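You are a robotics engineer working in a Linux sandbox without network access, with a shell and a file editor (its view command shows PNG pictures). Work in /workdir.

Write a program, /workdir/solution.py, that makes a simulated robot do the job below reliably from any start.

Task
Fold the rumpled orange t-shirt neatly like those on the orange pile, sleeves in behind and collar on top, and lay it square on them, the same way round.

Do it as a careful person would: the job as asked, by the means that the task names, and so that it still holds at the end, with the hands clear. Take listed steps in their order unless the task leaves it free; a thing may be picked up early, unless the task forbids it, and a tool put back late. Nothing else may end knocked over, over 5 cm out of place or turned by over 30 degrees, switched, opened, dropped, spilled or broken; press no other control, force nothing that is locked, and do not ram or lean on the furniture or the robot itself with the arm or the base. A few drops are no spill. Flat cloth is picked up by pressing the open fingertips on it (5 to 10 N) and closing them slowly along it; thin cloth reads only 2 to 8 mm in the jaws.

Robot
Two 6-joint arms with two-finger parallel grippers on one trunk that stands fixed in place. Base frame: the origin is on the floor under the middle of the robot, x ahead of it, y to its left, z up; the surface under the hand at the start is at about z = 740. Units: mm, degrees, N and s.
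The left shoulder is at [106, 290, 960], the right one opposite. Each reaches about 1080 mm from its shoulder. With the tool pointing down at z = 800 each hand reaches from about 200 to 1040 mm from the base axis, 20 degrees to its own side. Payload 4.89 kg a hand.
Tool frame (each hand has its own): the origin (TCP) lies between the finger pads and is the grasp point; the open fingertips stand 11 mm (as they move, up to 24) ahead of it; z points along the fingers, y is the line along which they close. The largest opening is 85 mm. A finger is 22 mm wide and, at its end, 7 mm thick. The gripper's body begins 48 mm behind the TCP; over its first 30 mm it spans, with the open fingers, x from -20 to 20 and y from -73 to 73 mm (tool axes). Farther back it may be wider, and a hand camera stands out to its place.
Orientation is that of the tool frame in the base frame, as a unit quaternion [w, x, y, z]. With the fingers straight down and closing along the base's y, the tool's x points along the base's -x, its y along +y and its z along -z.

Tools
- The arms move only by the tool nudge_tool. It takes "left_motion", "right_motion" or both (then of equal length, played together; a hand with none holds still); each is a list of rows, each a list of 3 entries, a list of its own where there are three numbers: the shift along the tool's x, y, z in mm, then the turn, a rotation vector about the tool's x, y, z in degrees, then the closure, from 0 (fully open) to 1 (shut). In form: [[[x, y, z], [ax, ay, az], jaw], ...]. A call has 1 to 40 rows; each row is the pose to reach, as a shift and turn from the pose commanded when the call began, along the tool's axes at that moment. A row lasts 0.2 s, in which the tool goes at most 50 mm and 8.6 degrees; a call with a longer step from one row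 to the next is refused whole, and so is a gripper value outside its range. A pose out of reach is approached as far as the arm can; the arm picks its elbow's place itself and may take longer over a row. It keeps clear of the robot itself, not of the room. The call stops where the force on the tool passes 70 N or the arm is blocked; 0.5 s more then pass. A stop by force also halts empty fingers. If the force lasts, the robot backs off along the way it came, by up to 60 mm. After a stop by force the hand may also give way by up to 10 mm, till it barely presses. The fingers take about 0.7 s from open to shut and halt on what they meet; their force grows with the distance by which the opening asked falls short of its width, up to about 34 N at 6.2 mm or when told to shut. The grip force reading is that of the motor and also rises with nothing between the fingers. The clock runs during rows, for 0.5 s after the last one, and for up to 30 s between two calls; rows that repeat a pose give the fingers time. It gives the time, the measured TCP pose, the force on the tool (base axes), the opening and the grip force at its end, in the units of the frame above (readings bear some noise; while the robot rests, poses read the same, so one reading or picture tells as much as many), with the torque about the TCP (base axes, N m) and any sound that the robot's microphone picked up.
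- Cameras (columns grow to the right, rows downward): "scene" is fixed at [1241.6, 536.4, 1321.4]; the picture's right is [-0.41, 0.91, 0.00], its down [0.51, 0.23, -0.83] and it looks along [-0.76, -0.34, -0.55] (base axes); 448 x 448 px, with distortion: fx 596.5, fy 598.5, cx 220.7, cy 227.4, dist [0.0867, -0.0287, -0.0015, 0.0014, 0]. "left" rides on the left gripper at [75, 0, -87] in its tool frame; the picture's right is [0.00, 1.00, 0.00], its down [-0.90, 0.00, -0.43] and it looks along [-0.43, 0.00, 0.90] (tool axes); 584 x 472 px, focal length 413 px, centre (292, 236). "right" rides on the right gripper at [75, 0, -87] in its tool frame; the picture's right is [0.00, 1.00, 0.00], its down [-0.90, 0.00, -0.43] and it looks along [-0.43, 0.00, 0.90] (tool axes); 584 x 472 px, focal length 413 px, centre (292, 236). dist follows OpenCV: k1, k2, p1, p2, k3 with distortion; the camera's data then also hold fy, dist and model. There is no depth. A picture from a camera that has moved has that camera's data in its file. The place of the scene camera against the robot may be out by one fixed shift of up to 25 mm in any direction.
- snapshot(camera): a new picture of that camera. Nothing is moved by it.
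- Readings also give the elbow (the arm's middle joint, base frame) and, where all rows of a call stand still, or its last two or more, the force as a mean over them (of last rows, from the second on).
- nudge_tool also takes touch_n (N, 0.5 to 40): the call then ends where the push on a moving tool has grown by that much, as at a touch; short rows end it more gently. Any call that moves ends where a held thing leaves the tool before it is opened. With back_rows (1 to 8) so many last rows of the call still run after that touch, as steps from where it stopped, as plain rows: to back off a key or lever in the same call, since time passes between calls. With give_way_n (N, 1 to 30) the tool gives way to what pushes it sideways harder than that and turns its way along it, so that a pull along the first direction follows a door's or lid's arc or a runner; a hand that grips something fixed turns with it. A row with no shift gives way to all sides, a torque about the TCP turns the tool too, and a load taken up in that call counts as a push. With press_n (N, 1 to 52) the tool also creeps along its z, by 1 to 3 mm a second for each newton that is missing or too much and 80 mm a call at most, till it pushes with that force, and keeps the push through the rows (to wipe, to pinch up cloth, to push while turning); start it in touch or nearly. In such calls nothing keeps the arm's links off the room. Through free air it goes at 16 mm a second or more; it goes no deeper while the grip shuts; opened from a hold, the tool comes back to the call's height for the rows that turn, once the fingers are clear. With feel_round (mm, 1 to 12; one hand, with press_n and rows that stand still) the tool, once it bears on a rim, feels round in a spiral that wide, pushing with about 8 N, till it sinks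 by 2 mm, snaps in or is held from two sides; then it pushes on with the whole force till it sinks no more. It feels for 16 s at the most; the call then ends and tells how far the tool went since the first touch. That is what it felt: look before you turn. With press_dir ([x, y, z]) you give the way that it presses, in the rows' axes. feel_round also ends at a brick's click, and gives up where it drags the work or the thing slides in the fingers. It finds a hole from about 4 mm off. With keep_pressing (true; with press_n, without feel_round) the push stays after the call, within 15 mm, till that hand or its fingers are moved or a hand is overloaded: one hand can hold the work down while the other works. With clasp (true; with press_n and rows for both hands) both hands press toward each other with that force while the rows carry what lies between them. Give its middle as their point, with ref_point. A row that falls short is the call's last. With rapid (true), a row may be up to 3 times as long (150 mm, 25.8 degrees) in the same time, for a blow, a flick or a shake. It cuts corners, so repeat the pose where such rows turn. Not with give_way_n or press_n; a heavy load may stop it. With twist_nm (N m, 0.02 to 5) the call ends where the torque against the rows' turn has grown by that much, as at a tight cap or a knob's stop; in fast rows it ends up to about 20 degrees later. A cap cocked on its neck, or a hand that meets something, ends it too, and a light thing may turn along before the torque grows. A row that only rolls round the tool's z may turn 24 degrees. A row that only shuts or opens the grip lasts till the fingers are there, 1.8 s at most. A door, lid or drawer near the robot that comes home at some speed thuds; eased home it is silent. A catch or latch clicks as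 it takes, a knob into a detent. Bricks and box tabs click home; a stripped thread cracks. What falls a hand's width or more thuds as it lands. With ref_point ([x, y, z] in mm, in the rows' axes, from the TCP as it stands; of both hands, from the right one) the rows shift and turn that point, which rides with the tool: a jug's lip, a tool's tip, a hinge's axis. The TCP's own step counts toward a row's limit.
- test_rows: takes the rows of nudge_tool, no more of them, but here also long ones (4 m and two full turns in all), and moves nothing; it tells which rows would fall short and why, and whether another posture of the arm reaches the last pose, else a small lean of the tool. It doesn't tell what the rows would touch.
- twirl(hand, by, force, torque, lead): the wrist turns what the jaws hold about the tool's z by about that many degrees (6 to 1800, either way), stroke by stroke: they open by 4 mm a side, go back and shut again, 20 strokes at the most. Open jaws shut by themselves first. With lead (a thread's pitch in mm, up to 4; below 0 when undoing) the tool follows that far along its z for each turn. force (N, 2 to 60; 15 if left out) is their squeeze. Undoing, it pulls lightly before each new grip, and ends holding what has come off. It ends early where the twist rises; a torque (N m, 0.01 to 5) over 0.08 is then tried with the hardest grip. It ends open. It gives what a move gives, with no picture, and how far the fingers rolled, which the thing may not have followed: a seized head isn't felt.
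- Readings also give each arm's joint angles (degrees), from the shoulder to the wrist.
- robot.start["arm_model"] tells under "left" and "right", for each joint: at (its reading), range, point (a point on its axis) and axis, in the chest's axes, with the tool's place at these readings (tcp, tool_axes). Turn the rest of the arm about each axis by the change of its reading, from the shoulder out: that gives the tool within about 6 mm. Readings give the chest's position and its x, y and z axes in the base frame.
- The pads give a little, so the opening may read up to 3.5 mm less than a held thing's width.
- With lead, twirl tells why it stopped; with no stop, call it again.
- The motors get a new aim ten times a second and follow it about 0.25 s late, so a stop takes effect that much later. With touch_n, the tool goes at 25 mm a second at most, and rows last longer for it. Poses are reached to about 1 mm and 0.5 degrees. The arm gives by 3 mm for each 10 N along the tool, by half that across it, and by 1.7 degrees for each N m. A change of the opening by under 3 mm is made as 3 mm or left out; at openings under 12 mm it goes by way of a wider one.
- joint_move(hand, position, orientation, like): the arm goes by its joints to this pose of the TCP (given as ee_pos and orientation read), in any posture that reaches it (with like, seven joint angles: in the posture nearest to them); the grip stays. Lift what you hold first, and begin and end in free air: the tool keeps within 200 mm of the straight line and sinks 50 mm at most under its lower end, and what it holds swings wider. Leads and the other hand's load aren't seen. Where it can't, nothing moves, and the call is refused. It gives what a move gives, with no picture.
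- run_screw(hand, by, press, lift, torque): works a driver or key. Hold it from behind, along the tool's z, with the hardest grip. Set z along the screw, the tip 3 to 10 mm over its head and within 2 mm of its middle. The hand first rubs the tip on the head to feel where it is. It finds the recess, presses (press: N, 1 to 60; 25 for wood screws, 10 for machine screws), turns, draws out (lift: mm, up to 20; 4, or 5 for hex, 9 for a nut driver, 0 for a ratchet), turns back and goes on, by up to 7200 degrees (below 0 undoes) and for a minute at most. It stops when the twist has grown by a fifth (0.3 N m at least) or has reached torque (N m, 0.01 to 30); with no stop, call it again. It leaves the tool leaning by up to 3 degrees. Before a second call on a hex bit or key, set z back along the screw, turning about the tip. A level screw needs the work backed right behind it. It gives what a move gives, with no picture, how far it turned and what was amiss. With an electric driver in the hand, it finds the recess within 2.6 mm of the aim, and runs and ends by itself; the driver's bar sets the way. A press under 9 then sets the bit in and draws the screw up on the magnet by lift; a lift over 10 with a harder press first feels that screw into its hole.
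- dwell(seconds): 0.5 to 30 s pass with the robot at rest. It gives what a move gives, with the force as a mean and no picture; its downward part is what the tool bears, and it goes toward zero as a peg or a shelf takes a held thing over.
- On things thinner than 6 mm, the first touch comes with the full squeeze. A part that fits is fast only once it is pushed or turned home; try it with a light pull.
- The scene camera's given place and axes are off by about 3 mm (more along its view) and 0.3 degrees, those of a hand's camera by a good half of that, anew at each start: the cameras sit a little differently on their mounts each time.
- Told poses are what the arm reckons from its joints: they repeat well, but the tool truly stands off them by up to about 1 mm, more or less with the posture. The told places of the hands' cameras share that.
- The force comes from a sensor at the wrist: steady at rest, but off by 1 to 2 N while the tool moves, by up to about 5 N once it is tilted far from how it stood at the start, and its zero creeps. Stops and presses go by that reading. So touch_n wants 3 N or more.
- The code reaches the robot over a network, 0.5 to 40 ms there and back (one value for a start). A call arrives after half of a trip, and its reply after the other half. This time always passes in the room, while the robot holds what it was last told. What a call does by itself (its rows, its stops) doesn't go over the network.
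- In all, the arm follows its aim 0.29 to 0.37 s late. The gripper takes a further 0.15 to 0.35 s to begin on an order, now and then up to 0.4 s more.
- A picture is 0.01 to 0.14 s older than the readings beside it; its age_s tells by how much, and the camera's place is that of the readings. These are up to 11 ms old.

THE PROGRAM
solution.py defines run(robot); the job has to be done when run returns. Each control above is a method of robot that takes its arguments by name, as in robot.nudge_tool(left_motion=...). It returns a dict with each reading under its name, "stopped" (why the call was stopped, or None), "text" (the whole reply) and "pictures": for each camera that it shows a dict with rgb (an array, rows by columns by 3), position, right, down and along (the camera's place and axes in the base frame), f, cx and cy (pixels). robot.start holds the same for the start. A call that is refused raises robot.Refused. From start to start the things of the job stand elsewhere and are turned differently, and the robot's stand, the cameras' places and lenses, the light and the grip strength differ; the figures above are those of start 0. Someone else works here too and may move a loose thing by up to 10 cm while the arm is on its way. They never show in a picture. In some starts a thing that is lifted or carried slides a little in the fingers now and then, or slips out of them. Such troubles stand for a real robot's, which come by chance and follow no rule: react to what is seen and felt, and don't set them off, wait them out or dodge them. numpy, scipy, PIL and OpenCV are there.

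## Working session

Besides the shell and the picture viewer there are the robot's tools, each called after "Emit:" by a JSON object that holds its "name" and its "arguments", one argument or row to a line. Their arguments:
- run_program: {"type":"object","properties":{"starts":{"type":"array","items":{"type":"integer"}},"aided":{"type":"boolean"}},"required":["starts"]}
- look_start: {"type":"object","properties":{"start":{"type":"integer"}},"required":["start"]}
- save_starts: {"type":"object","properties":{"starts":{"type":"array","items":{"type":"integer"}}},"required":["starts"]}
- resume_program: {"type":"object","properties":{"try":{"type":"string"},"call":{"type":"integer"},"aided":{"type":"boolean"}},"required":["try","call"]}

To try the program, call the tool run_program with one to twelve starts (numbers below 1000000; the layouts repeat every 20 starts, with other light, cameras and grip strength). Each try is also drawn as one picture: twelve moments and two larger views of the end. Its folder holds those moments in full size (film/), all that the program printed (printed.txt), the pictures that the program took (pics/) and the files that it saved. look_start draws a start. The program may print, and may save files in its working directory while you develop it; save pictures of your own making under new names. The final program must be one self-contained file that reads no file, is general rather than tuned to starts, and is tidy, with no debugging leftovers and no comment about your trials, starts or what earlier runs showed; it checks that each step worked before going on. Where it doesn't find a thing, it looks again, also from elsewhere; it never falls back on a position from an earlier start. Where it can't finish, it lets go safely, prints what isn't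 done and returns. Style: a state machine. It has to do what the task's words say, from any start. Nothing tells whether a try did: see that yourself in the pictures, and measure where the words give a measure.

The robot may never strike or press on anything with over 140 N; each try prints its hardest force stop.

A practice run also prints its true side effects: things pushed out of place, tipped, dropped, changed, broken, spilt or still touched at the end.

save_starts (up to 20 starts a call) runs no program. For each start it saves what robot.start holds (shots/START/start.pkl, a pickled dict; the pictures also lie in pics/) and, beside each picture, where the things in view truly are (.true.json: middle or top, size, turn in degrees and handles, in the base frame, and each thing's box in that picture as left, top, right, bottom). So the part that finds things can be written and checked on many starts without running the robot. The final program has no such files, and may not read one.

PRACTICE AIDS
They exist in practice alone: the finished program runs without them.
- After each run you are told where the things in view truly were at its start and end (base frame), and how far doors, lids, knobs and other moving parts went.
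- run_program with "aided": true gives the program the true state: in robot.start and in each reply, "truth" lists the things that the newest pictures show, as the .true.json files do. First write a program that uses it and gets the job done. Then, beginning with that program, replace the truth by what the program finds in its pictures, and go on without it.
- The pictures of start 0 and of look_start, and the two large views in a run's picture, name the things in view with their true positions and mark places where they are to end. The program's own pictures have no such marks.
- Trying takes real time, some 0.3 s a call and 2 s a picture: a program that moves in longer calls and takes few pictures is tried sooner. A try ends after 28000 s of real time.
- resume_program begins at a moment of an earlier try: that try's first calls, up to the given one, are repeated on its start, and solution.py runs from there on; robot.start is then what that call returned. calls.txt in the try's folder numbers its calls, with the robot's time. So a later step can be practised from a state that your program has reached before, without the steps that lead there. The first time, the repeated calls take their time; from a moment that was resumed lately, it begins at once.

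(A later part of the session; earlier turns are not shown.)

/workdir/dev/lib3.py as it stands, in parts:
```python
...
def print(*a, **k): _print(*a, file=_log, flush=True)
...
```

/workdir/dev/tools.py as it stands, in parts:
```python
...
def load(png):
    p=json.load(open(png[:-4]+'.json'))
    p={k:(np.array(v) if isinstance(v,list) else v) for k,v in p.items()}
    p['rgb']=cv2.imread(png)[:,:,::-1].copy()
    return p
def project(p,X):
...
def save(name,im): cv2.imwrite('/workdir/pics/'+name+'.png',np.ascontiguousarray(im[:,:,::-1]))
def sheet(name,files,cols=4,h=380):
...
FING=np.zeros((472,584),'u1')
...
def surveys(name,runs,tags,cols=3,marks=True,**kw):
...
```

```bash
cd /workdir/dev; python3 -c "
from tools import *
surveys('s15a',['015_start6','015_start18'],['diag','flat','half','end'],cols=4,x0=150,x1=1100,y0=-650,y1=700,res=3.0)
surveys('s15b',['015_start10','015_start17','015_start19'],['diag','half'],cols=3,x0=150,x1=1100,y0=-400,y1=750,res=2.4)
"; cat ../runs/015_start6/log.txt; cat ../runs/015_start13/log.txt
```

```text
#3 [4.4s 26r] down  l:[440, 74, 741, -34, 0, 0] F[-1.1, 0.4, 6.4] w28.3 r:[450, -400, 1080, 0, 0, 0] F[0.0, 0.2, 0.2] w85.3
#4 [7.5s 106r] pinch  l:[441, 73, 743, -34, 0, 0] F[-0.8, -0.6, 5.9] w2.3 r:[450, -400, 1080, 0, 0, 0] F[-0.1, 0.3, 0.1] w85.3
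#5 [10.8s 175r] hang  l:[480, -20, 1520, -34, 0, 0] F[-0.4, 0.3, 0.1] w2.1 r:[450, -400, 1080, 0, 0, 0] F[0.2, -0.1, -0.1] w85.3
#6 [14.3s 234r] line  l:[480, 540, 876, -34, 0, 0] F[-0.1, -1.1, -0.1] w2.3 r:[450, -400, 1080, 0, 0, 0] F[-0.2, 0.6, 0.0] w85.3
   truth [483, 137, 766] [[468, 548, 874], [436, 184, 742], [437, -127, 742], [491, 44, 750]] [558, 28, 742] 0.28 886.0
tail is 2
#10 [21.5s 334r] down  l:[480, 540, 876, -34, 0, 0] F[-0.3, -0.3, -0.2] w2.3 r:[437, -107, 740, 0, 0, 0] F[-0.5, 1.6, 10.4] w38.4
#11 [25.4s 392r] pinch  l:[480, 540, 876, -34, 0, 0] F[-0.4, -0.1, 0.0] w2.3 r:[438, -107, 746, 0, 0, 0] F[-1.0, 1.7, 8.6] w4.8
dist 661.240153045775
#12 [29.2s 443r] lifted  l:[815, 581, 1246, -34, 0, 0] F[-0.7, -0.3, 0.2] w2.3 r:[815, -81, 1246, 0, 0, 0] F[-0.2, 1.2, -0.7] w4.8
   d 685 T 0.2
   d 709 T 1.6
#15 [34.3s 507r] laid  l:[355, 600, 752, -34, 0, 0] F[0.0, -1.4, 0.1] w2.3 r:[355, -100, 752, 0, 0, 0] F[0.4, 1.1, 0.3] w4.8
#16 [36.6s 540r] released  l:[355, 600, 822, -34, 0, 0] F[-0.6, 0.1, -1.0] w40.3 r:[355, -100, 822, 0, 0, 0] F[-0.3, 0.2, -0.3] w40.7
#19 [38.6s 545r] survey diag  l:[425, 450, 1260, 0, 0, 0] F[0.0, -0.3, 0.8] w85.3 r:[425, 50, 1260, 0, 0, 0] F[-0.1, -0.4, -0.1] w84.8
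   truth [513, 183, 745] [[346, 596, 742], [617, 250, 741], [349, -114, 744], [817, 327, 742]] [693, -21, 742] 0.68 781.0
#23 [43.8s 575r] down  l:[352, 576, 741, -41, 0, 0] F[-0.6, -0.8, 2.1] w30.9 r:[772, 216, 741, 190, 0, 0] F[0.4, 0.1, 9.6] w30.9
#24 [52.1s 810r] pinch  l:[349, 575, 742, -41, 0, 0] F[-0.8, -0.5, 10.6] w5.7 r:[772, 215, 744, 190, 0, 0] F[0.3, -0.3, 7.9] w2.3
bar 563 140
#25 [55.6s 916r] side hang  l:[350, 563, 1380, -91, 0, 0] F[-0.6, -1.1, -0.4] w5.2 r:[350, 0, 1380, 141, 0, 0] F[-0.5, 0.4, -1.3] w2.3
#26 [59.2s 1030r] side laid  l:[830, 563, 752, -91, 0, 0] F[-0.8, -0.5, 0.2] w5.2 r:[830, 0, 752, 141, 0, 0] F[-1.0, 0.1, 1.4] w2.3
#27 [61.5s 1082r] released  l:[830, 563, 822, -91, 0, 0] F[-0.1, -0.3, -0.6] w40.3 r:[830, 0, 822, 141, 0, 0] F[-0.3, 0.4, -0.3] w40.3
#33 [65.9s 1095r] survey flat  l:[600, 482, 1260, 0, 0, 0] F[-0.8, -0.9, 0.3] w83.6 r:[600, 82, 1200, 0, 0, 0] F[-0.2, 0.3, 0.2] w83.6
   truth [603, 215, 745] [[853, 575, 744], [399, 575, 742], [347, 55, 741], [754, 37, 741]] [600, -79, 742] 0.86 776.0
#37 [69.7s 1117r] down  l:[816, 253, 741, -2, 0, 0] F[-1.0, 0.1, 7.8] w31.9 r:[398, 265, 741, -2, 0, 0] F[0.2, 0.3, 5.1] w31.5
#38 [73.3s 1217r] pinch  l:[818, 254, 742, -1, 0, 0] F[0.7, -0.7, 6.4] w2.7 r:[398, 266, 743, -2, 0, 0] F[-0.2, -0.3, 6.5] w3.1
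bar 426 -2
#39 [76.7s 1350r] half hang  l:[875, -26, 1170, 20, 10, 0] F[-0.2, 0.0, 0.0] w2.7 r:[475, -171, 1170, 20, 0, 10] F[0.2, 0.7, -1.0] w2.7
   truth [669, -90, 1005] [[854, 60, 863], [438, -123, 868], [409, -156, 933], [881, 21, 937]] [667, -72, 819] 0.13 1180.0
#41 [79.8s 1468r] half laid  l:[738, 350, 752, 20, 0, 0] F[-0.4, -2.4, 3.5] w2.7 r:[338, 205, 752, 20, 0, 0] F[0.4, -1.3, 2.6] w3.1
#42 [82.3s 1501r] released  l:[731, 369, 822, 20, 0, 0] F[-0.4, -0.6, -0.3] w39.7 r:[331, 223, 822, 20, 0, 0] F[-0.2, -0.2, -0.4] w39.9
#48 [86.5s 1513r] survey half  l:[558, 327, 1260, 0, 0, 0] F[0.2, -1.0, 0.5] w85.3 r:[558, -13, 1260, 0, 0, 0] F[-0.2, -0.2, -0.3] w85.3
   truth [590, 132, 748] [[849, 132, 742], [415, -76, 742], [359, -6, 741], [807, 159, 741]] [657, -36, 742] 0.5 770.0
neck from fold 345.24912422082195 hem [np.float64(253.0), np.float64(300.0)]
#52 [89.9s 1535r] down  l:[677, 323, 741, -70, 0, 0] F[-1.3, -0.4, 11.8] w35.9 r:[775, 52, 741, -70, 0, 0] F[-1.1, -1.2, 11.3] w36.3
#53 [98.2s 1735r] pinch  l:[676, 323, 744, -70, 0, 0] F[0.5, -0.6, 7.7] w2.1 r:[775, 52, 745, -70, 0, 0] F[-0.9, -0.3, 8.1] w8.0
bar 294 110
#54 [102.7s 1836r] A hang  l:[607, -229, 1319, -13, 0, 0] F[0.5, 0.0, 0.6] w2.1 r:[893, -295, 1319, -13, 0, 0] F[-0.5, 0.3, -0.2] w4.4
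   truth [751, -255, 1131] [[883, -276, 1217], [821, -148, 989], [815, -266, 847], [804, -240, 1128]] [938, -298, 1202] 0.13 1339.0
#56 [106.3s 1904r] B laid  l:[562, -424, 1065, -13, 0, -20] F[0.9, -0.6, 0.9] w2.1 r:[848, -490, 1065, -13, 0, 20] F[-0.9, 0.6, -1.0] w4.0
   truth [710, -425, 900] [[834, -465, 966], [801, -292, 817], [810, -310, 780], [760, -444, 876]] [881, -507, 938] 0.18 1076.0
#58 [109.4s 1965r] A laid  l:[622, -166, 793, -13, 0, 0] F[0.1, -1.3, 1.8] w2.1 r:[908, -232, 793, -13, 0, 0] F[-0.4, -0.8, 0.9] w4.4
#59 [112.5s 1995r] released  l:[626, -146, 863, -13, 0, 0] F[-0.7, 0.2, -0.2] w39.9 r:[912, -212, 863, -13, 0, 0] F[-0.3, -0.2, -0.7] w39.9
   truth [734, -321, 795] [[865, -311, 784], [805, -286, 794], [809, -310, 780], [782, -354, 800]] [926, -362, 781] 0.3 836.0
#3 [4.5s 26r] down  l:[511, 4, 741, -38, 0, 0] F[-0.8, 1.1, 5.7] w28.1 r:[450, -400, 1080, 0, 0, 0] F[0.0, 0.1, -0.1] w85.2
#4 [12.6s 196r] pinch  l:[512, 3, 743, -38, 0, 0] F[-2.0, -0.9, 6.9] w6.8 r:[450, -400, 1080, 0, 0, 0] F[0.0, 0.1, -0.2] w85.2
#5 [14.0s 219r] hang stopped in row 5 (left hand): the held thing left the tool; the commanded pose is now the measured one l:[499, -6, 1015, -38, 0, 0] F[0.0, 0.5, -0.8] w0.0 r:[450, -400, 1080, 0, 0, 0] F[0.3, -0.1, 0.0] w85.2
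#5 [14.0s 219r] abort stopped in row 5 (left hand): the held thing left the tool; the commanded pose is now the measured one l:[499, -6, 1015, -38, 0, 0] F[0.0, 0.5, -0.8] w0.0 r:[450, -400, 1080, 0, 0, 0] F[0.3, -0.1, 0.0] w85.2
```

View /workdir/pics/s15a.png

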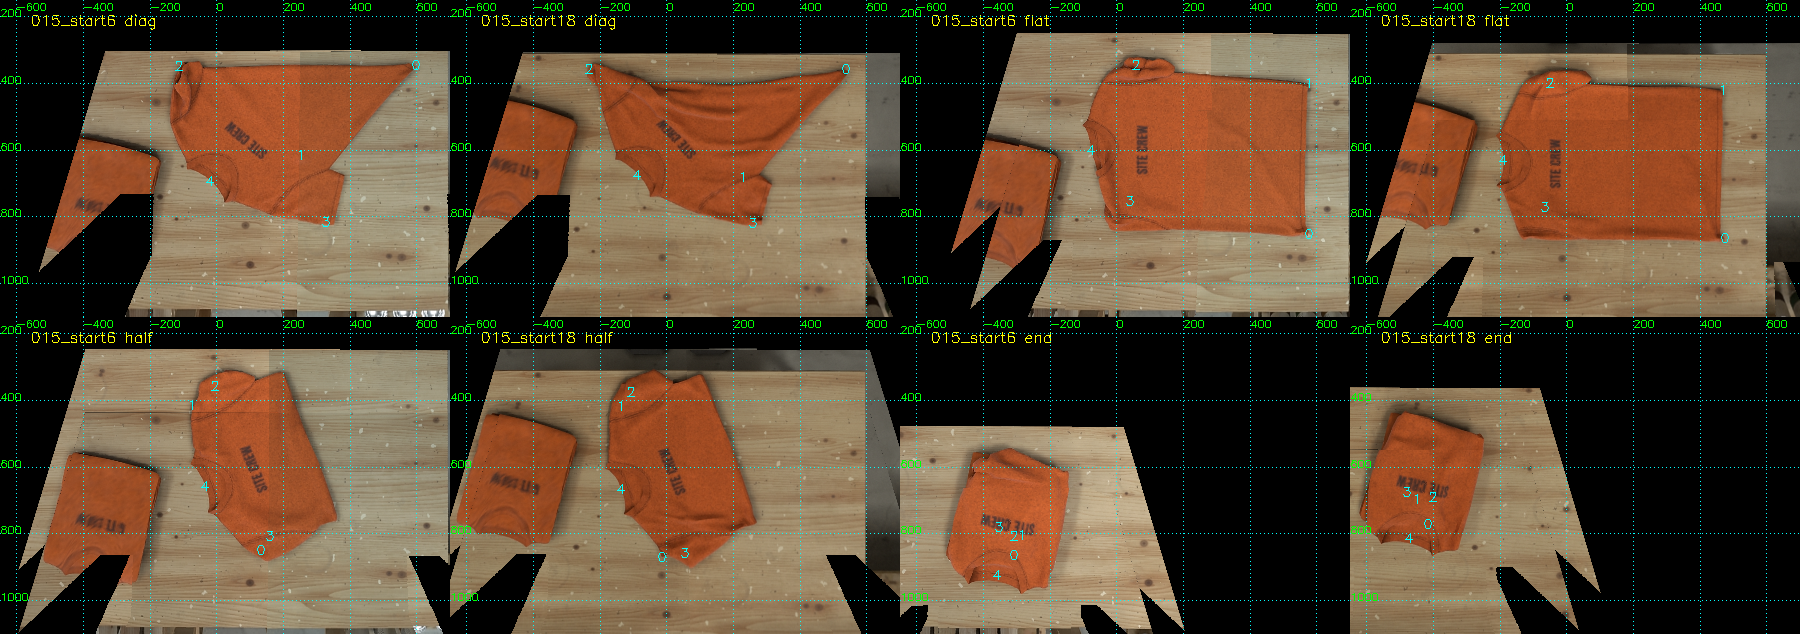

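View /workdir/pics/s15b.png

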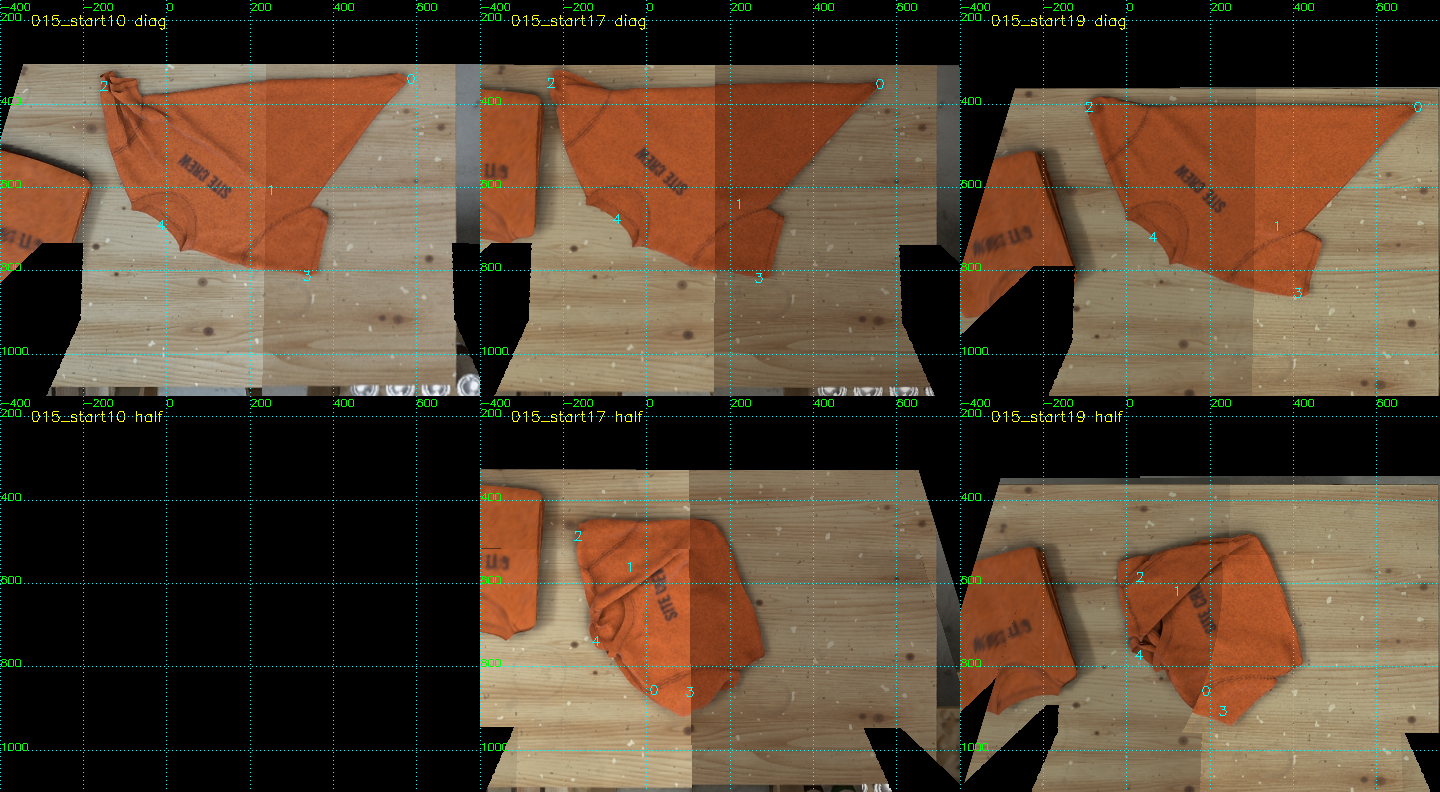

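View /workdir/runs/015_start6/film.png

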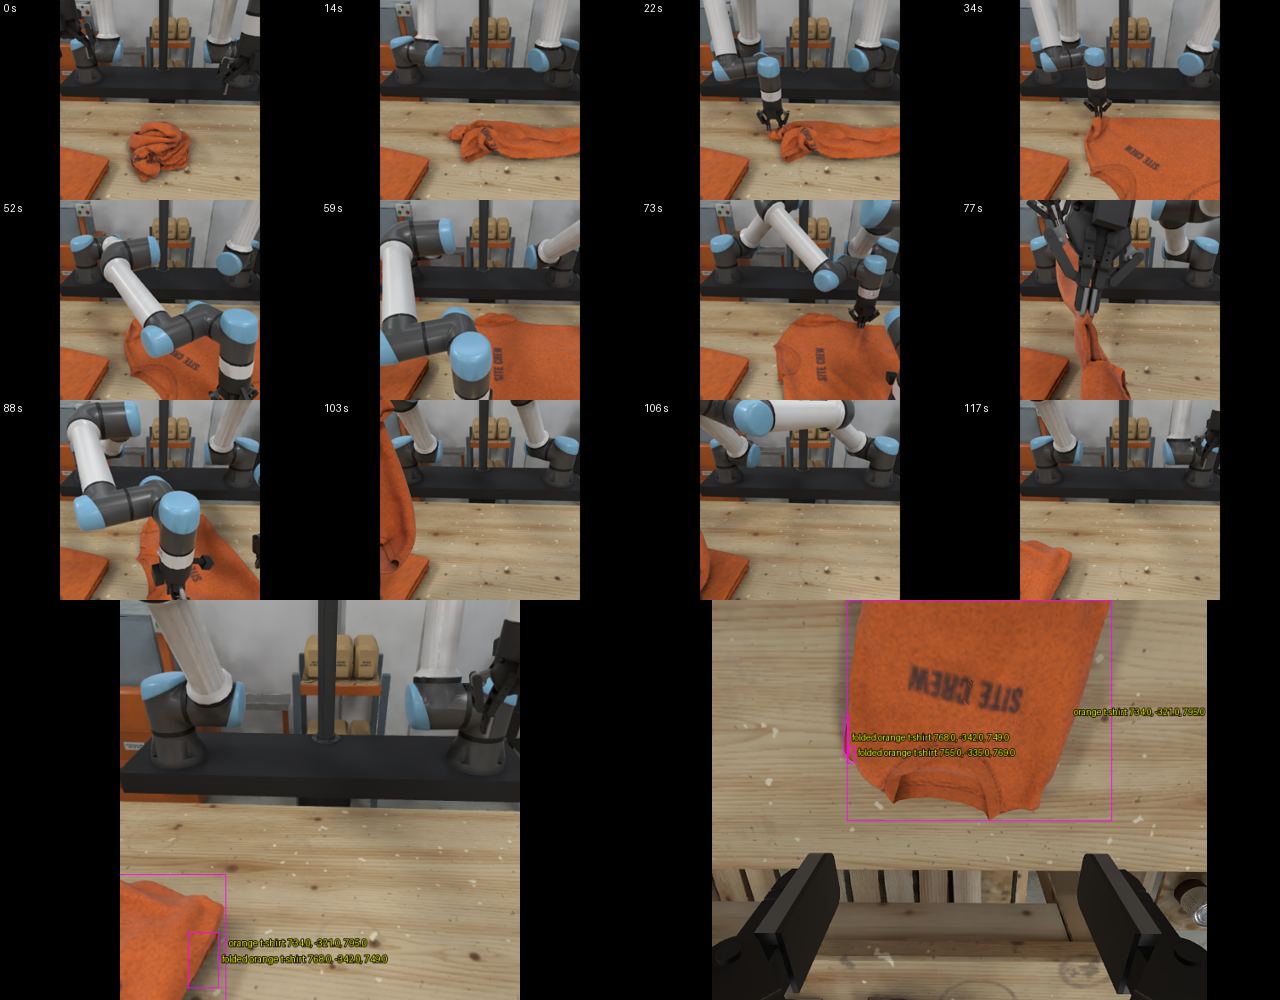

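```bash
cd /workdir/dev; ls ../runs/015_start6/pics ../runs/015_start6/film; python3 -c "
from tools import *
import glob
f=sorted(glob.glob('../runs/015_start6/pics/*.png'))[-5:]; g=sorted(glob.glob('../runs/015_start18/pics/*.png'))[-5:]
sheet('s15c',f[0:1]+f[-2:]+g[0:1]+g[-2:],cols=3,h=472)
"; cat ../runs/015_start18/log.txt | tail -32; tail -5 ../runs/015_start10/log.txt; tail -5 ../runs/015_start17/log.txt; tail -5 ../runs/015_start19/log.txt
```

```text
../runs/015_start6/film:
00_0s.png
01_14s.png
02_22s.png
03_34s.png
04_52s.png
05_59s.png
06_73s.png
07_77s.png
08_88s.png
09_103s.png
10_106s.png
11_117s.png

../runs/015_start6/pics:
000_left.json
000_left.png
000_right.json
000_right.png
000_scene.json
000_scene.png
010_right.json
010_right.png
023_left.json
023_left.png
024_right.json
024_right.png
027_left.json
027_left.png
028_right.json
028_right.png
037_left.json
037_left.png
038_right.json
038_right.png
041_left.json
041_left.png
042_right.json
042_right.png
044_left.json
044_left.png
045_right.json
045_right.png
050_scene.json
050_scene.png
055_left.json
055_left.png
056_right.json
056_right.png
058_left.json
058_left.png
059_right.json
059_right.png
062_left.json
062_left.png
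063_right.json
063_right.png
068_scene.json
068_scene.png
070_scene.json
070_scene.png
075_right.json
075_right.png
077_right.json
077_right.png
#21 [41.9s 601r] laid  l:[360, 529, 752, -39, 0, 0] F[0.3, -0.4, 0.3] w2.4 r:[360, -229, 752, 0, 0, 0] F[0.6, -0.3, 0.8] w2.0
#22 [44.1s 633r] released  l:[360, 529, 822, -39, 0, 0] F[-0.2, -1.1, -0.1] w40.5 r:[360, -229, 822, 0, 0, 0] F[0.8, -0.1, -0.6] w40.1
#25 [46.2s 639r] survey diag  l:[430, 350, 1260, 0, 0, 0] F[0.1, -1.3, 0.2] w84.7 r:[430, -50, 1260, 0, 0, 0] F[0.2, 0.1, 0.8] w85.3
   truth [537, 128, 747] [[359, 535, 749], [681, 228, 742], [358, -234, 750], [819, 258, 741]] [675, -90, 742] 0.61 778.0
#29 [50.6s 659r] down  l:[362, 519, 741, -44, 0, 0] F[0.1, -0.8, 0.7] w31.3 r:[768, 144, 741, 136, 0, 0] F[-0.8, -0.9, 6.5] w32.0
#30 [55.6s 771r] pinch  l:[361, 519, 742, -44, 0, 0] F[0.6, -0.1, 4.7] w4.1 r:[769, 144, 742, 136, 0, 0] F[-0.5, -0.4, 8.4] w2.7
bar 562 137
#31 [59.1s 874r] side hang  l:[380, 462, 1380, -91, 0, 0] F[-0.7, -1.3, 0.2] w3.7 r:[380, -100, 1380, 89, 0, 0] F[0.1, 1.0, -0.6] w2.7
#32 [62.6s 979r] side laid  l:[860, 462, 752, -91, 0, 0] F[-0.8, -0.9, 0.7] w4.1 r:[860, -100, 752, 89, 0, 0] F[-1.0, -0.1, 0.7] w2.7
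#33 [65.1s 1026r] released  l:[860, 462, 822, -91, 0, 0] F[0.3, -0.1, -0.3] w40.1 r:[860, -100, 822, 89, 0, 0] F[-0.1, -0.5, 0.3] w39.4
#39 [69.1s 1038r] survey flat  l:[630, 381, 1260, 0, 0, 0] F[1.0, -0.7, 1.1] w84.7 r:[630, -19, 1240, 0, 0, 0] F[-0.6, -0.1, 0.0] w85.3
   truth [636, 110, 745] [[866, 472, 745], [421, 466, 751], [399, -51, 746], [773, -68, 746]] [632, -192, 742] 0.87 776.0
#43 [73.3s 1069r] down  l:[841, 149, 741, -1, 0, 0] F[-1.7, -0.2, 9.2] w31.3 r:[422, 153, 741, -1, 0, 0] F[0.4, -0.3, 3.8] w31.6
#44 [76.8s 1184r] pinch  l:[842, 149, 743, 0, 0, 0] F[-1.8, -0.8, 8.4] w2.7 r:[422, 153, 742, 0, 0, 0] F[1.2, 0.5, 7.5] w3.7
bar 425 -1
#45 [80.2s 1296r] half hang  l:[875, -126, 1170, 20, 0, 0] F[0.2, -1.9, -1.6] w2.7 r:[475, -271, 1170, 20, 0, 0] F[0.0, 0.8, -0.2] w3.1
   truth [678, -184, 1009] [[876, -54, 861], [446, -208, 875], [428, -265, 929], [892, -81, 938]] [676, -168, 824] 0.13 1183.0
#47 [83.3s 1386r] half laid  l:[738, 250, 752, 20, 0, 0] F[-0.5, -1.7, 2.5] w2.4 r:[338, 105, 752, 20, 0, 0] F[0.2, -0.7, 1.3] w3.1
#48 [85.6s 1428r] released  l:[731, 269, 822, 20, 0, 0] F[-0.1, -0.8, 0.0] w40.5 r:[331, 124, 822, 20, 0, 0] F[0.3, 0.8, 0.3] w40.5
#54 [89.5s 1439r] survey half  l:[558, 227, 1260, 0, 0, 0] F[-0.5, -0.4, 0.0] w85.3 r:[558, -113, 1260, 0, 0, 0] F[-0.3, -0.5, 0.4] w84.7
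   truth [598, 37, 747] [[871, -15, 750], [418, -139, 741], [375, -109, 741], [858, 53, 746]] [666, -139, 742] 0.52 772.0
neck from fold 351.14638337311067 hem [np.float64(305.0), np.float64(266.0)]
#58 [92.8s 1460r] down  l:[684, 225, 741, -70, 0, 0] F[-2.2, -0.5, 12.8] w36.7 r:[784, -51, 741, -70, 0, 0] F[-2.2, -1.1, 11.3] w36.4
#59 [95.9s 1537r] pinch  l:[683, 225, 744, -70, 0, 0] F[-1.2, -1.9, 7.7] w2.7 r:[784, -53, 744, -70, 0, 0] F[-1.2, 0.9, 7.7] w4.4
bar 301 110
#60 [100.8s 1687r] A hang  l:[498, -328, 1319, -15, 0, -10] F[0.4, -0.6, -1.8] w2.4 r:[788, -406, 1319, -15, 0, 20] F[-1.3, 0.0, -0.8] w4.4
   truth [637, -369, 1130] [[781, -393, 1230], [725, -337, 940], [691, -408, 838], [703, -346, 1121]] [821, -427, 1194] 0.1 1331.0
#62 [103.9s 1758r] B laid  l:[446, -521, 1065, -15, 0, -20] F[-0.7, 0.1, -1.4] w2.4 r:[736, -599, 1065, -15, 0, 10] F[0.5, 0.6, -1.0] w4.4
   truth [592, -532, 900] [[727, -586, 976], [695, -458, 816], [691, -403, 781], [655, -545, 867]] [773, -609, 938] 0.16 1077.0
#64 [106.8s 1835r] A laid  l:[515, -265, 793, -15, 0, 0] F[-0.3, -2.4, 1.9] w2.4 r:[805, -343, 793, -15, 0, 0] F[0.6, -0.5, 0.8] w4.4
#65 [109.1s 1883r] released  l:[520, -246, 863, -15, 0, 0] F[0.7, 0.4, 0.2] w40.5 r:[810, -324, 863, -15, 0, 0] F[0.2, 0.6, 0.3] w40.5
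   truth [620, -430, 795] [[772, -418, 781], [698, -451, 799], [691, -403, 780], [676, -480, 798]] [813, -474, 781] 0.29 829.0
   truth [511, 178, 745] [[340, 585, 742], [608, 250, 741], [357, -152, 753], [813, 336, 747]] [690, -14, 742] 0.67 767.0
diag at v 320
#25 [42.3s 545r] down  l:[576, 376, 741, 50, 0, 0] F[0.3, 0.0, 2.2] w32.0 r:[379, 142, 741, 50, 0, 0] F[-2.9, -2.5, 13.8] w32.4
#26 [49.5s 712r] pinch  l:[576, 377, 742, 50, 0, 0] F[-1.0, -0.2, 8.4] w0.0 r:[378, 142, 744, 50, 0, 0] F[-2.2, -0.3, 6.6] w2.4
#26 [49.5s 712r] abort  l:[576, 377, 742, 50, 0, 0] F[-1.0, -0.2, 8.4] w0.0 r:[378, 142, 744, 50, 0, 0] F[-2.2, -0.3, 6.6] w2.4
   truth [654, 44, 753] [[856, 17, 747], [562, -42, 743], [486, -165, 746], [861, 103, 741]] [740, -124, 758] 0.45 793.0
neck from fold 376.45587397921014 hem [np.float64(284.0), np.float64(239.0)]
#41 [68.4s 1081r] down  l:[749, 264, 741, -70, 0, 0] F[-2.6, 0.5, 10.1] w36.7 r:[858, -36, 741, -70, 0, 0] F[-0.7, 0.3, 6.9] w36.4
#42 [75.8s 1309r] pinch  l:[749, 265, 746, -70, 0, 0] F[-1.0, -0.7, 8.0] w8.8 r:[858, -36, 742, -70, 0, 0] F[-2.0, -0.5, 8.0] w0.0
#42 [75.8s 1309r] abort  l:[749, 265, 746, -70, 0, 0] F[-1.0, -0.7, 8.0] w8.8 r:[858, -36, 742, -70, 0, 0] F[-2.0, -0.5, 8.0] w0.0
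   truth [695, 185, 757] [[858, 188, 742], [618, 119, 741], [586, 30, 741], [908, 229, 741]] [772, 28, 745] 0.4 794.0
neck from fold 375.6923680702452 hem [np.float64(255.0), np.float64(238.0)]
#42 [68.3s 1013r] down  l:[781, 415, 740, -70, 0, 0] F[-1.8, -0.3, 7.7] w43.9 r:[890, 116, 740, -146, 0, 0] F[-2.1, 1.4, 10.8] w43.7
#43 [72.7s 1151r] pinch  l:[780, 415, 742, -70, 0, 0] F[-2.1, -1.0, 7.7] w2.9 r:[890, 116, 744, -146, 0, 0] F[-1.6, 0.9, 9.0] w0.0
#43 [72.7s 1151r] abort  l:[780, 415, 742, -70, 0, 0] F[-2.1, -1.0, 7.7] w2.9 r:[890, 116, 744, -146, 0, 0] F[-1.6, 0.9, 9.0] w0.0
```

View /workdir/pics/s15c.png

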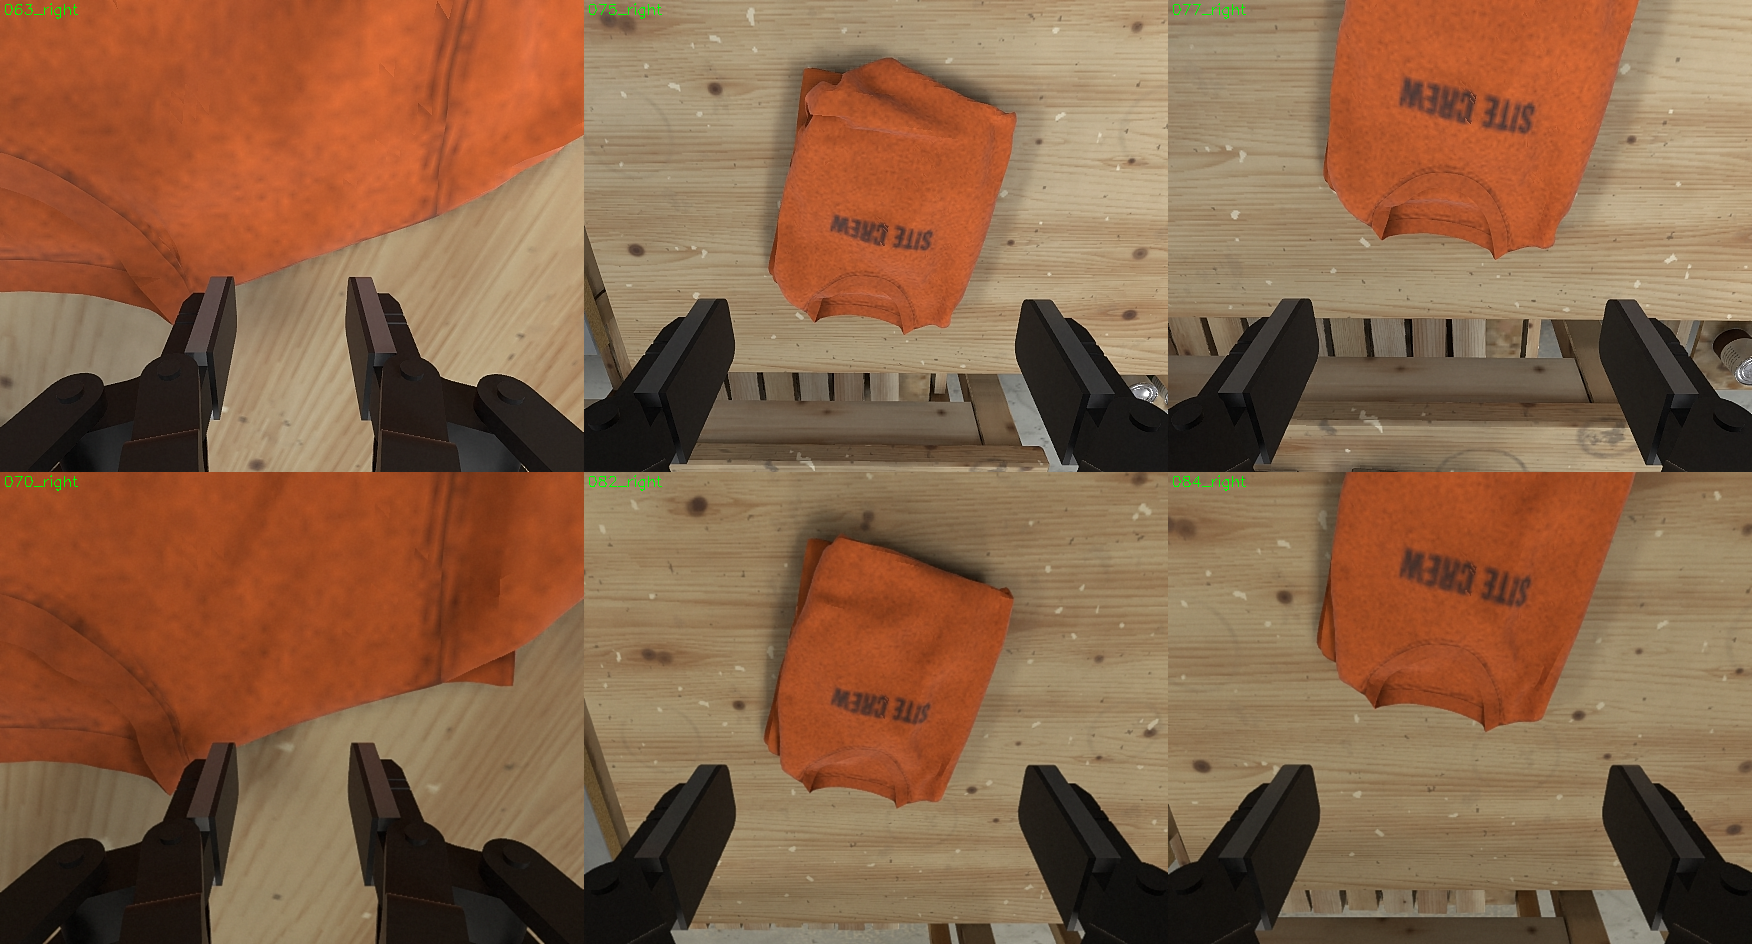

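```bash
cd /workdir/dev; cat >> tools.py <<'EOF'
def sweep(pics,c,a,half=(240,200),res=2.0,zs=np.arange(736,850,2.0),win=5):
    """height map in the frame of centre c, heading a (rows along heading)"""
    A=np.array([np.cos(np.radians(a)),np.sin(np.radians(a))]); B=np.array([-A[1],A[0]])
    S,T=np.meshgrid(np.arange(-half[0],half[0],res),np.arange(-half[1],half[1],res),indexing='ij')
    XY=np.array(c)+S[...,None]*A+T[...,None]*B
    G=[np.log(cv2.GaussianBlur(p['rgb'].astype('f4').mean(2),(0,0),0.8)+5) for p in pics]
    best=np.full(S.shape,-9.);H=np.zeros(S.shape); col=np.zeros(S.shape+(3,),'u1')
    bl=lambda x,s=win:cv2.GaussianBlur(x,(0,0),s)
    for z in zs:
        I=[];ok=[]
        for p,g in zip(pics,G):
            u,v=project(p,np.dstack([XY,np.full(S.shape,z)])); u=u.astype('f4');v=v.astype('f4')
            i=cv2.remap(g,u,v,cv2.INTER_LINEAR,borderMode=cv2.BORDER_REPLICATE); i=i-bl(i,3); I.append(i/np.sqrt(bl(i*i,2)+1e-5)); ok.append(cv2.remap(1-FING,u,v,cv2.INTER_NEAREST)>0)
            if p is pics[0]: c0=cv2.remap(p['rgb'],u,v,cv2.INTER_LINEAR)
        num=0;den=1e-6
        for i in range(len(I)):
            for j in range(i):
                w=(ok[i]&ok[j]).astype('f4'); num=num+bl(I[i]*I[j]*w); den=den+bl(w)
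        s=num/np.maximum(den,.5); m=s>best; best[m]=s[m];H[m]=z;col[m]=c0[m]
    return H,best,col
def heights(name,items,z0=740,z1=840):
    T=[]
    for pics,c,a,label in items:
        H,b,col=sweep(pics,c,a)
        im=cv2.applyColorMap(np.clip((H-z0)/(z1-z0)*255,0,255).astype('u1'),cv2.COLORMAP_TURBO)[:,:,::-1].copy(); im[b<.15]=0
        out=[]
        for i in (col,im):
            i=cv2.resize(i,None,fx=1.5,fy=1.5); f=lambda s,t:(int((t+200)*.75),int((s+240)*.75))
            cv2.rectangle(i,f(-186,-143),f(186,143),(255,255,255),1); out.append(i)
        for s in range(-160,170,64):
            for t in range(-120,130,60): cv2.putText(out[1],str(int(H[(s+240)//2,(t+200)//2]-779)),(f(s,t)[0]-8,f(s,t)[1]+4),0,0.4,(0,0,0),1)
        cv2.putText(out[0],label,(3,14),0,0.45,(0,255,0),1); T.append(np.vstack(out))
    save(name,np.hstack(T))
EOF
python3 -c "
from tools import *
it=[]
for k,pile in ((6,(755,-335,-103)),(18,(642,-439,-105))):
    pics,t=pickle.load(open(f'../runs/015_start{k}/survey_end.pkl','rb')); it.append((pics,pile[:2],pile[2]+90,str(k)))
heights('h15',it)
"
```

```text
(no output)
```

View /workdir/pics/h15.png

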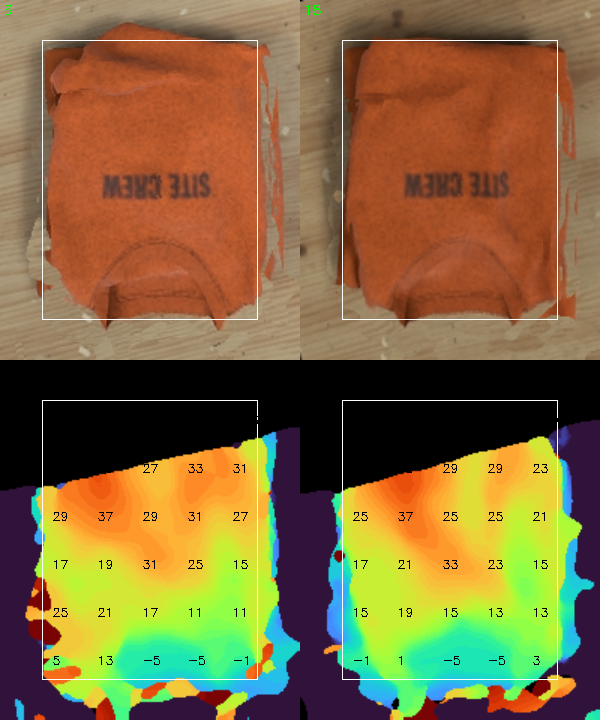

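```bash
cd /workdir; cat dev/e5.py | head -60; for r in 007_start13 008_start13 011_start13 012_start13; do echo == $r; grep -h -i -E "pinch|hang|abort|left the" runs/$r/log.txt runs/$r/printed.txt 2>/dev/null | cut -c1-230 | head -8; done; cat runs/015_start13/calls.txt
```

```text
PILES = {0:(722,-2,-98),1:(835,-235,-90),3:(567,-387,-79),4:(825,-280,-90),5:(763,-268,-81),6:(755,-335,-103),7:(700,-374,-106),8:(640,-387,-68),9:(730,-335,-70),10:(701,-354,-107),11:(845,-300,-90),12:(667,-287,-71),13:(592,-372,-95),17:(545,-388,-93),18:(642,-439,-105),19:(711,-283,-72)}
def rows_of(b, h, S):
    S = np.array(S, float); p, R = tool_poses(h, S); p0, R0 = b.cmd[h]
    d, t = R0.inv().apply(p - p0), (R0.inv() * R).as_rotvec(degrees=True)
    return [[d[i].tolist(), t[i].tolist(), 1.0] for i in range(len(S))]
def job(b):
    y = b.shirt()["centre"][1]
    if abs(y + 75) < 5:
        for k, (cx, cy, yaw) in PILES.items():
            A, B = way(yaw + 90), way(yaw + 180); c = np.array([cx, cy])
            for ly, ry in ((0, 180), (0, 0)):
                S = {h: [] for h in HANDS}
                for t, z in ((300, 520), (63, 520), (0, 430), (-70, 360), (-130, 286), (-70, 240), (0, 160), (70, 80), (133, 14)):
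                    for h, s, yw in (("left", -170, ly), ("right", 125, ry)):
                        S[h].append([*(c + s * A + t * B), 779 + z, yaw + 90 + yw, 0, 0, 0])
                r = b.robot.test_rows(left_motion=rows_of(b, "left", S["left"]), right_motion=rows_of(b, "right", S["right"]))
                print(k, ly, ry, [int(posture(h, np.array(S[h])[:, :3])[2].min()) for h in HANDS], r["text"][:420].replace("\n", " | "))
        print(r.keys())
        return
    b.go(right=b.view("right", 520, -600 if y > -300 else -800), hold=1); pickle.dump(([b.snap("right")], None), open("survey_p0.pkl", "wb"))
    P = lambda: [(t["centre"], t["yaw"]) for t in b.r["truth"] if "yaw" in t]
    print(P()); (cx, cy, _), yaw = P()[0]
    A, B = way(yaw + 90), way(yaw + 180); c = np.array([cx + 8, cy])
    b.go(right=[W(c - 200 * B, 900, yaw=yaw, w=85), W(z=TZ + 8 + 13)]); b.say("beside")
    for t in (-160, -140, -110, -60):
        b.go(right=W(c + t * B), speed=60); b.say("push")
    b.go(right=[W(c - 90 * B), W(z=900), b.view("right", cx - 170, cy)], hold=1); pickle.dump(([b.snap("right")], None), open("survey_p1.pkl", "wb")); print(P())
== 007_start13
#11 [13.5s 88r] pinch  l:[512, 3, 767] F[-1.0, -1.0, 6.6] w2.4 r:[450, -400, 1100] F[0.2, 0.1, 0.1] w85.2
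#12 [16.8s 143r] hang  l:[482, -80, 1536] F[-1.3, 0.9, -6.1] w2.4 r:[450, -400, 1100] F[0.1, 0.3, 0.2] w85.2
#19 [29.1s 353r] pinch  l:[479, 481, 897] F[0.1, -0.7, -0.4] w2.4 r:[516, -171, 769] F[1.1, 0.2, 7.6] w4.3
#38 [55.8s 663r] pinch  l:[722, 94, 766] F[0.5, 0.2, 7.0] w3.6 r:[494, -134, 766] F[-1.3, 1.7, 7.2] w4.0
#53 [81.0s 990r] pinch  l:[442, 380, 768] F[0.3, -0.3, 6.4] w3.1 r:[728, -51, 1087] F[-0.1, -0.4, -0.2] w85.2
== 008_start13
== 011_start13
== 012_start13
#5 [13.5s 121r] pinch  l:[512, 4, 742, -38] F[-0.9, 0.3, 5.3] w5.2 r:[450, -400, 1080, 0] F[0.1, 0.3, -0.1] w85.2
#6 [16.8s 153r] hang  l:[480, -80, 1520, -38] F[-1.1, 1.1, -4.1] w0.0 r:[450, -400, 1080, 0] F[-0.1, 0.2, 0.0] w85.2
#6 [16.8s 153r] abort  l:[480, -80, 1520, -38] F[-1.1, 1.1, -4.1] w0.0 r:[450, -400, 1080, 0] F[-0.1, 0.2, 0.0] w85.2
abort lost left
1 1.7 s nudge_tool
2 3.3 s nudge_tool
3 4.5 s nudge_tool
4 12.6 s nudge_tool
5 14.0 s nudge_tool
```

```bash
cd /workdir; python3 - <<'EOF'
import json,glob,pickle,numpy as np
for k in range(20):
    T={}
    for f in sorted(glob.glob(f'shots/{k}/**/*.true.json',recursive=True)):
        d=json.load(open(f))
        for t in (d if isinstance(d,list) else d.get('things',[])):
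            T[(t['name'],round(t['centre'][2]))]=t
    s=pickle.load(open(f'shots/{k}/start.pkl','rb'))
    print(k,[(n[0][:6],np.round(t['centre']).astype(int).tolist(),t.get('yaw'),np.round(t['own_corners'][0]).astype(int).tolist() if 'own_corners' in t else '') for n,t in T.items()], np.round(s['left_ee_pos']),np.round(s['right_ee_pos']))
print(t)
EOF
```

```text
0 [('orange', [831, 311, 781], None, [725, 407, 742]), ('folded', [722, -2, 769], -98.0, ''), ('folded', [737, -14, 749], -101.0, '')] [ 613.  474. 1017.] [ 557.  -64. 1023.]
1 [('orange', [665, 48, 781], None, [544, 124, 742])] [ 642.  323. 1114.] [ 534. -171. 1122.]
2 [('orange', [692, -400, 781], None, [550, -415, 742])] [ 474.  -25. 1118.] [ 405. -521. 1092.]
3 [('orange', [630, -117, 781], None, [490, -87, 742]), ('folded', [567, -387, 769], -79.0, ''), ('folded', [583, -384, 749], -82.0, '')] [ 536.  164. 1105.] [ 529. -297. 1112.]
4 [('orange', [605, 131, 781], None, [476, 193, 742])] [ 566.  466. 1085.] [ 556.  -64. 1071.]
5 [('orange', [705, 142, 781], None, [585, 221, 742]), ('folded', [763, -268, 769], -81.0, ''), ('folded', [779, -264, 749], -84.0, '')] [ 552.  290. 1106.] [ 589. -207. 1039.]
6 [('orange', [548, 1, 781], None, [429, 81, 742]), ('folded', [755, -335, 769], -103.0, ''), ('folded', [768, -342, 749], -106.0, '')] [ 599.  233. 1049.] [ 494. -263. 1104.]
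7 [('orange', [751, -55, 781], None, [619, -2, 742]), ('folded', [700, -374, 769], -106.0, ''), ('folded', [712, -377, 749], -109.0, '')] [ 511.  231. 1113.] [ 534. -171. 1020.]
8 [('orange', [683, -11, 781], None, [545, 26, 742]), ('folded', [640, -387, 769], -68.0, ''), ('folded', [655, -394, 749], -71.0, '')] [ 560.  261. 1042.] [ 580. -263. 1114.]
9 [('orange', [760, -54, 781], None, [648, 34, 742]), ('folded', [730, -335, 769], -70.0, ''), ('folded', [745, -340, 749], -72.0, '')] [ 590.  201. 1026.] [ 521. -284. 1093.]
10 [('orange', [549, -15, 781], None, [433, 67, 742]), ('folded', [701, -354, 769], -107.0, ''), ('folded', [713, -357, 749], -110.0, '')] [ 532.  176. 1068.] [ 532. -175. 1056.]
11 [('orange', [736, 112, 781], None, [593, 108, 742])] [ 661.  266. 1045.] [ 528. -188. 1110.]
12 [('orange', [715, 129, 781], None, [581, 177, 742]), ('folded', [667, -287, 769], -71.0, ''), ('folded', [682, -292, 749], -74.0, '')] [ 637.  402. 1029.] [ 523. -201. 1044.]
13 [('orange', [614, -75, 781], None, [501, 12, 742]), ('folded', [592, -372, 769], -95.0, ''), ('folded', [608, -386, 749], -97.0, '')] [ 635.  194. 1087.] [ 529. -185. 1116.]
14 [('orange', [669, -439, 781], None, [543, -371, 742])] [ 561.  -14. 1092.] [ 416. -508. 1042.]
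15 [('orange', [824, -233, 781], None, [681, -227, 742])] [ 622.  122. 1052.] [ 482. -408. 1085.]
16 [('orange', [751, 0, 781], None, [610, 17, 742])] [ 542.  142. 1049.] [ 622. -249. 1114.]
17 [('orange', [628, -61, 781], None, [521, 33, 742]), ('folded', [545, -388, 769], -93.0, ''), ('folded', [562, -400, 749], -96.0, '')] [ 500.  253. 1106.] [ 532. -177. 1067.]
18 [('orange', [737, -140, 781], None, [627, -50, 742]), ('folded', [642, -439, 769], -105.0, ''), ('folded', [654, -444, 749], -108.0, '')] [ 656.  223. 1034.] [ 520. -316. 1119.]
19 [('orange', [719, -8, 781], None, [600, 72, 742]), ('folded', [711, -283, 769], -72.0, ''), ('folded', [726, -286, 749], -75.0, '')] [ 570.  230. 1118.] [ 652. -276. 1085.]
{'name': 'folded orange t-shirt', 'centre': [726.0, -286.0, 749.0], 'size': [286.0, 372.0, 20.0], 'yaw': -75.0, 'tilt': 0, 'foot_top_z': [736.0, 762.0], 'box': [-9, 243, 153, 357]}
```

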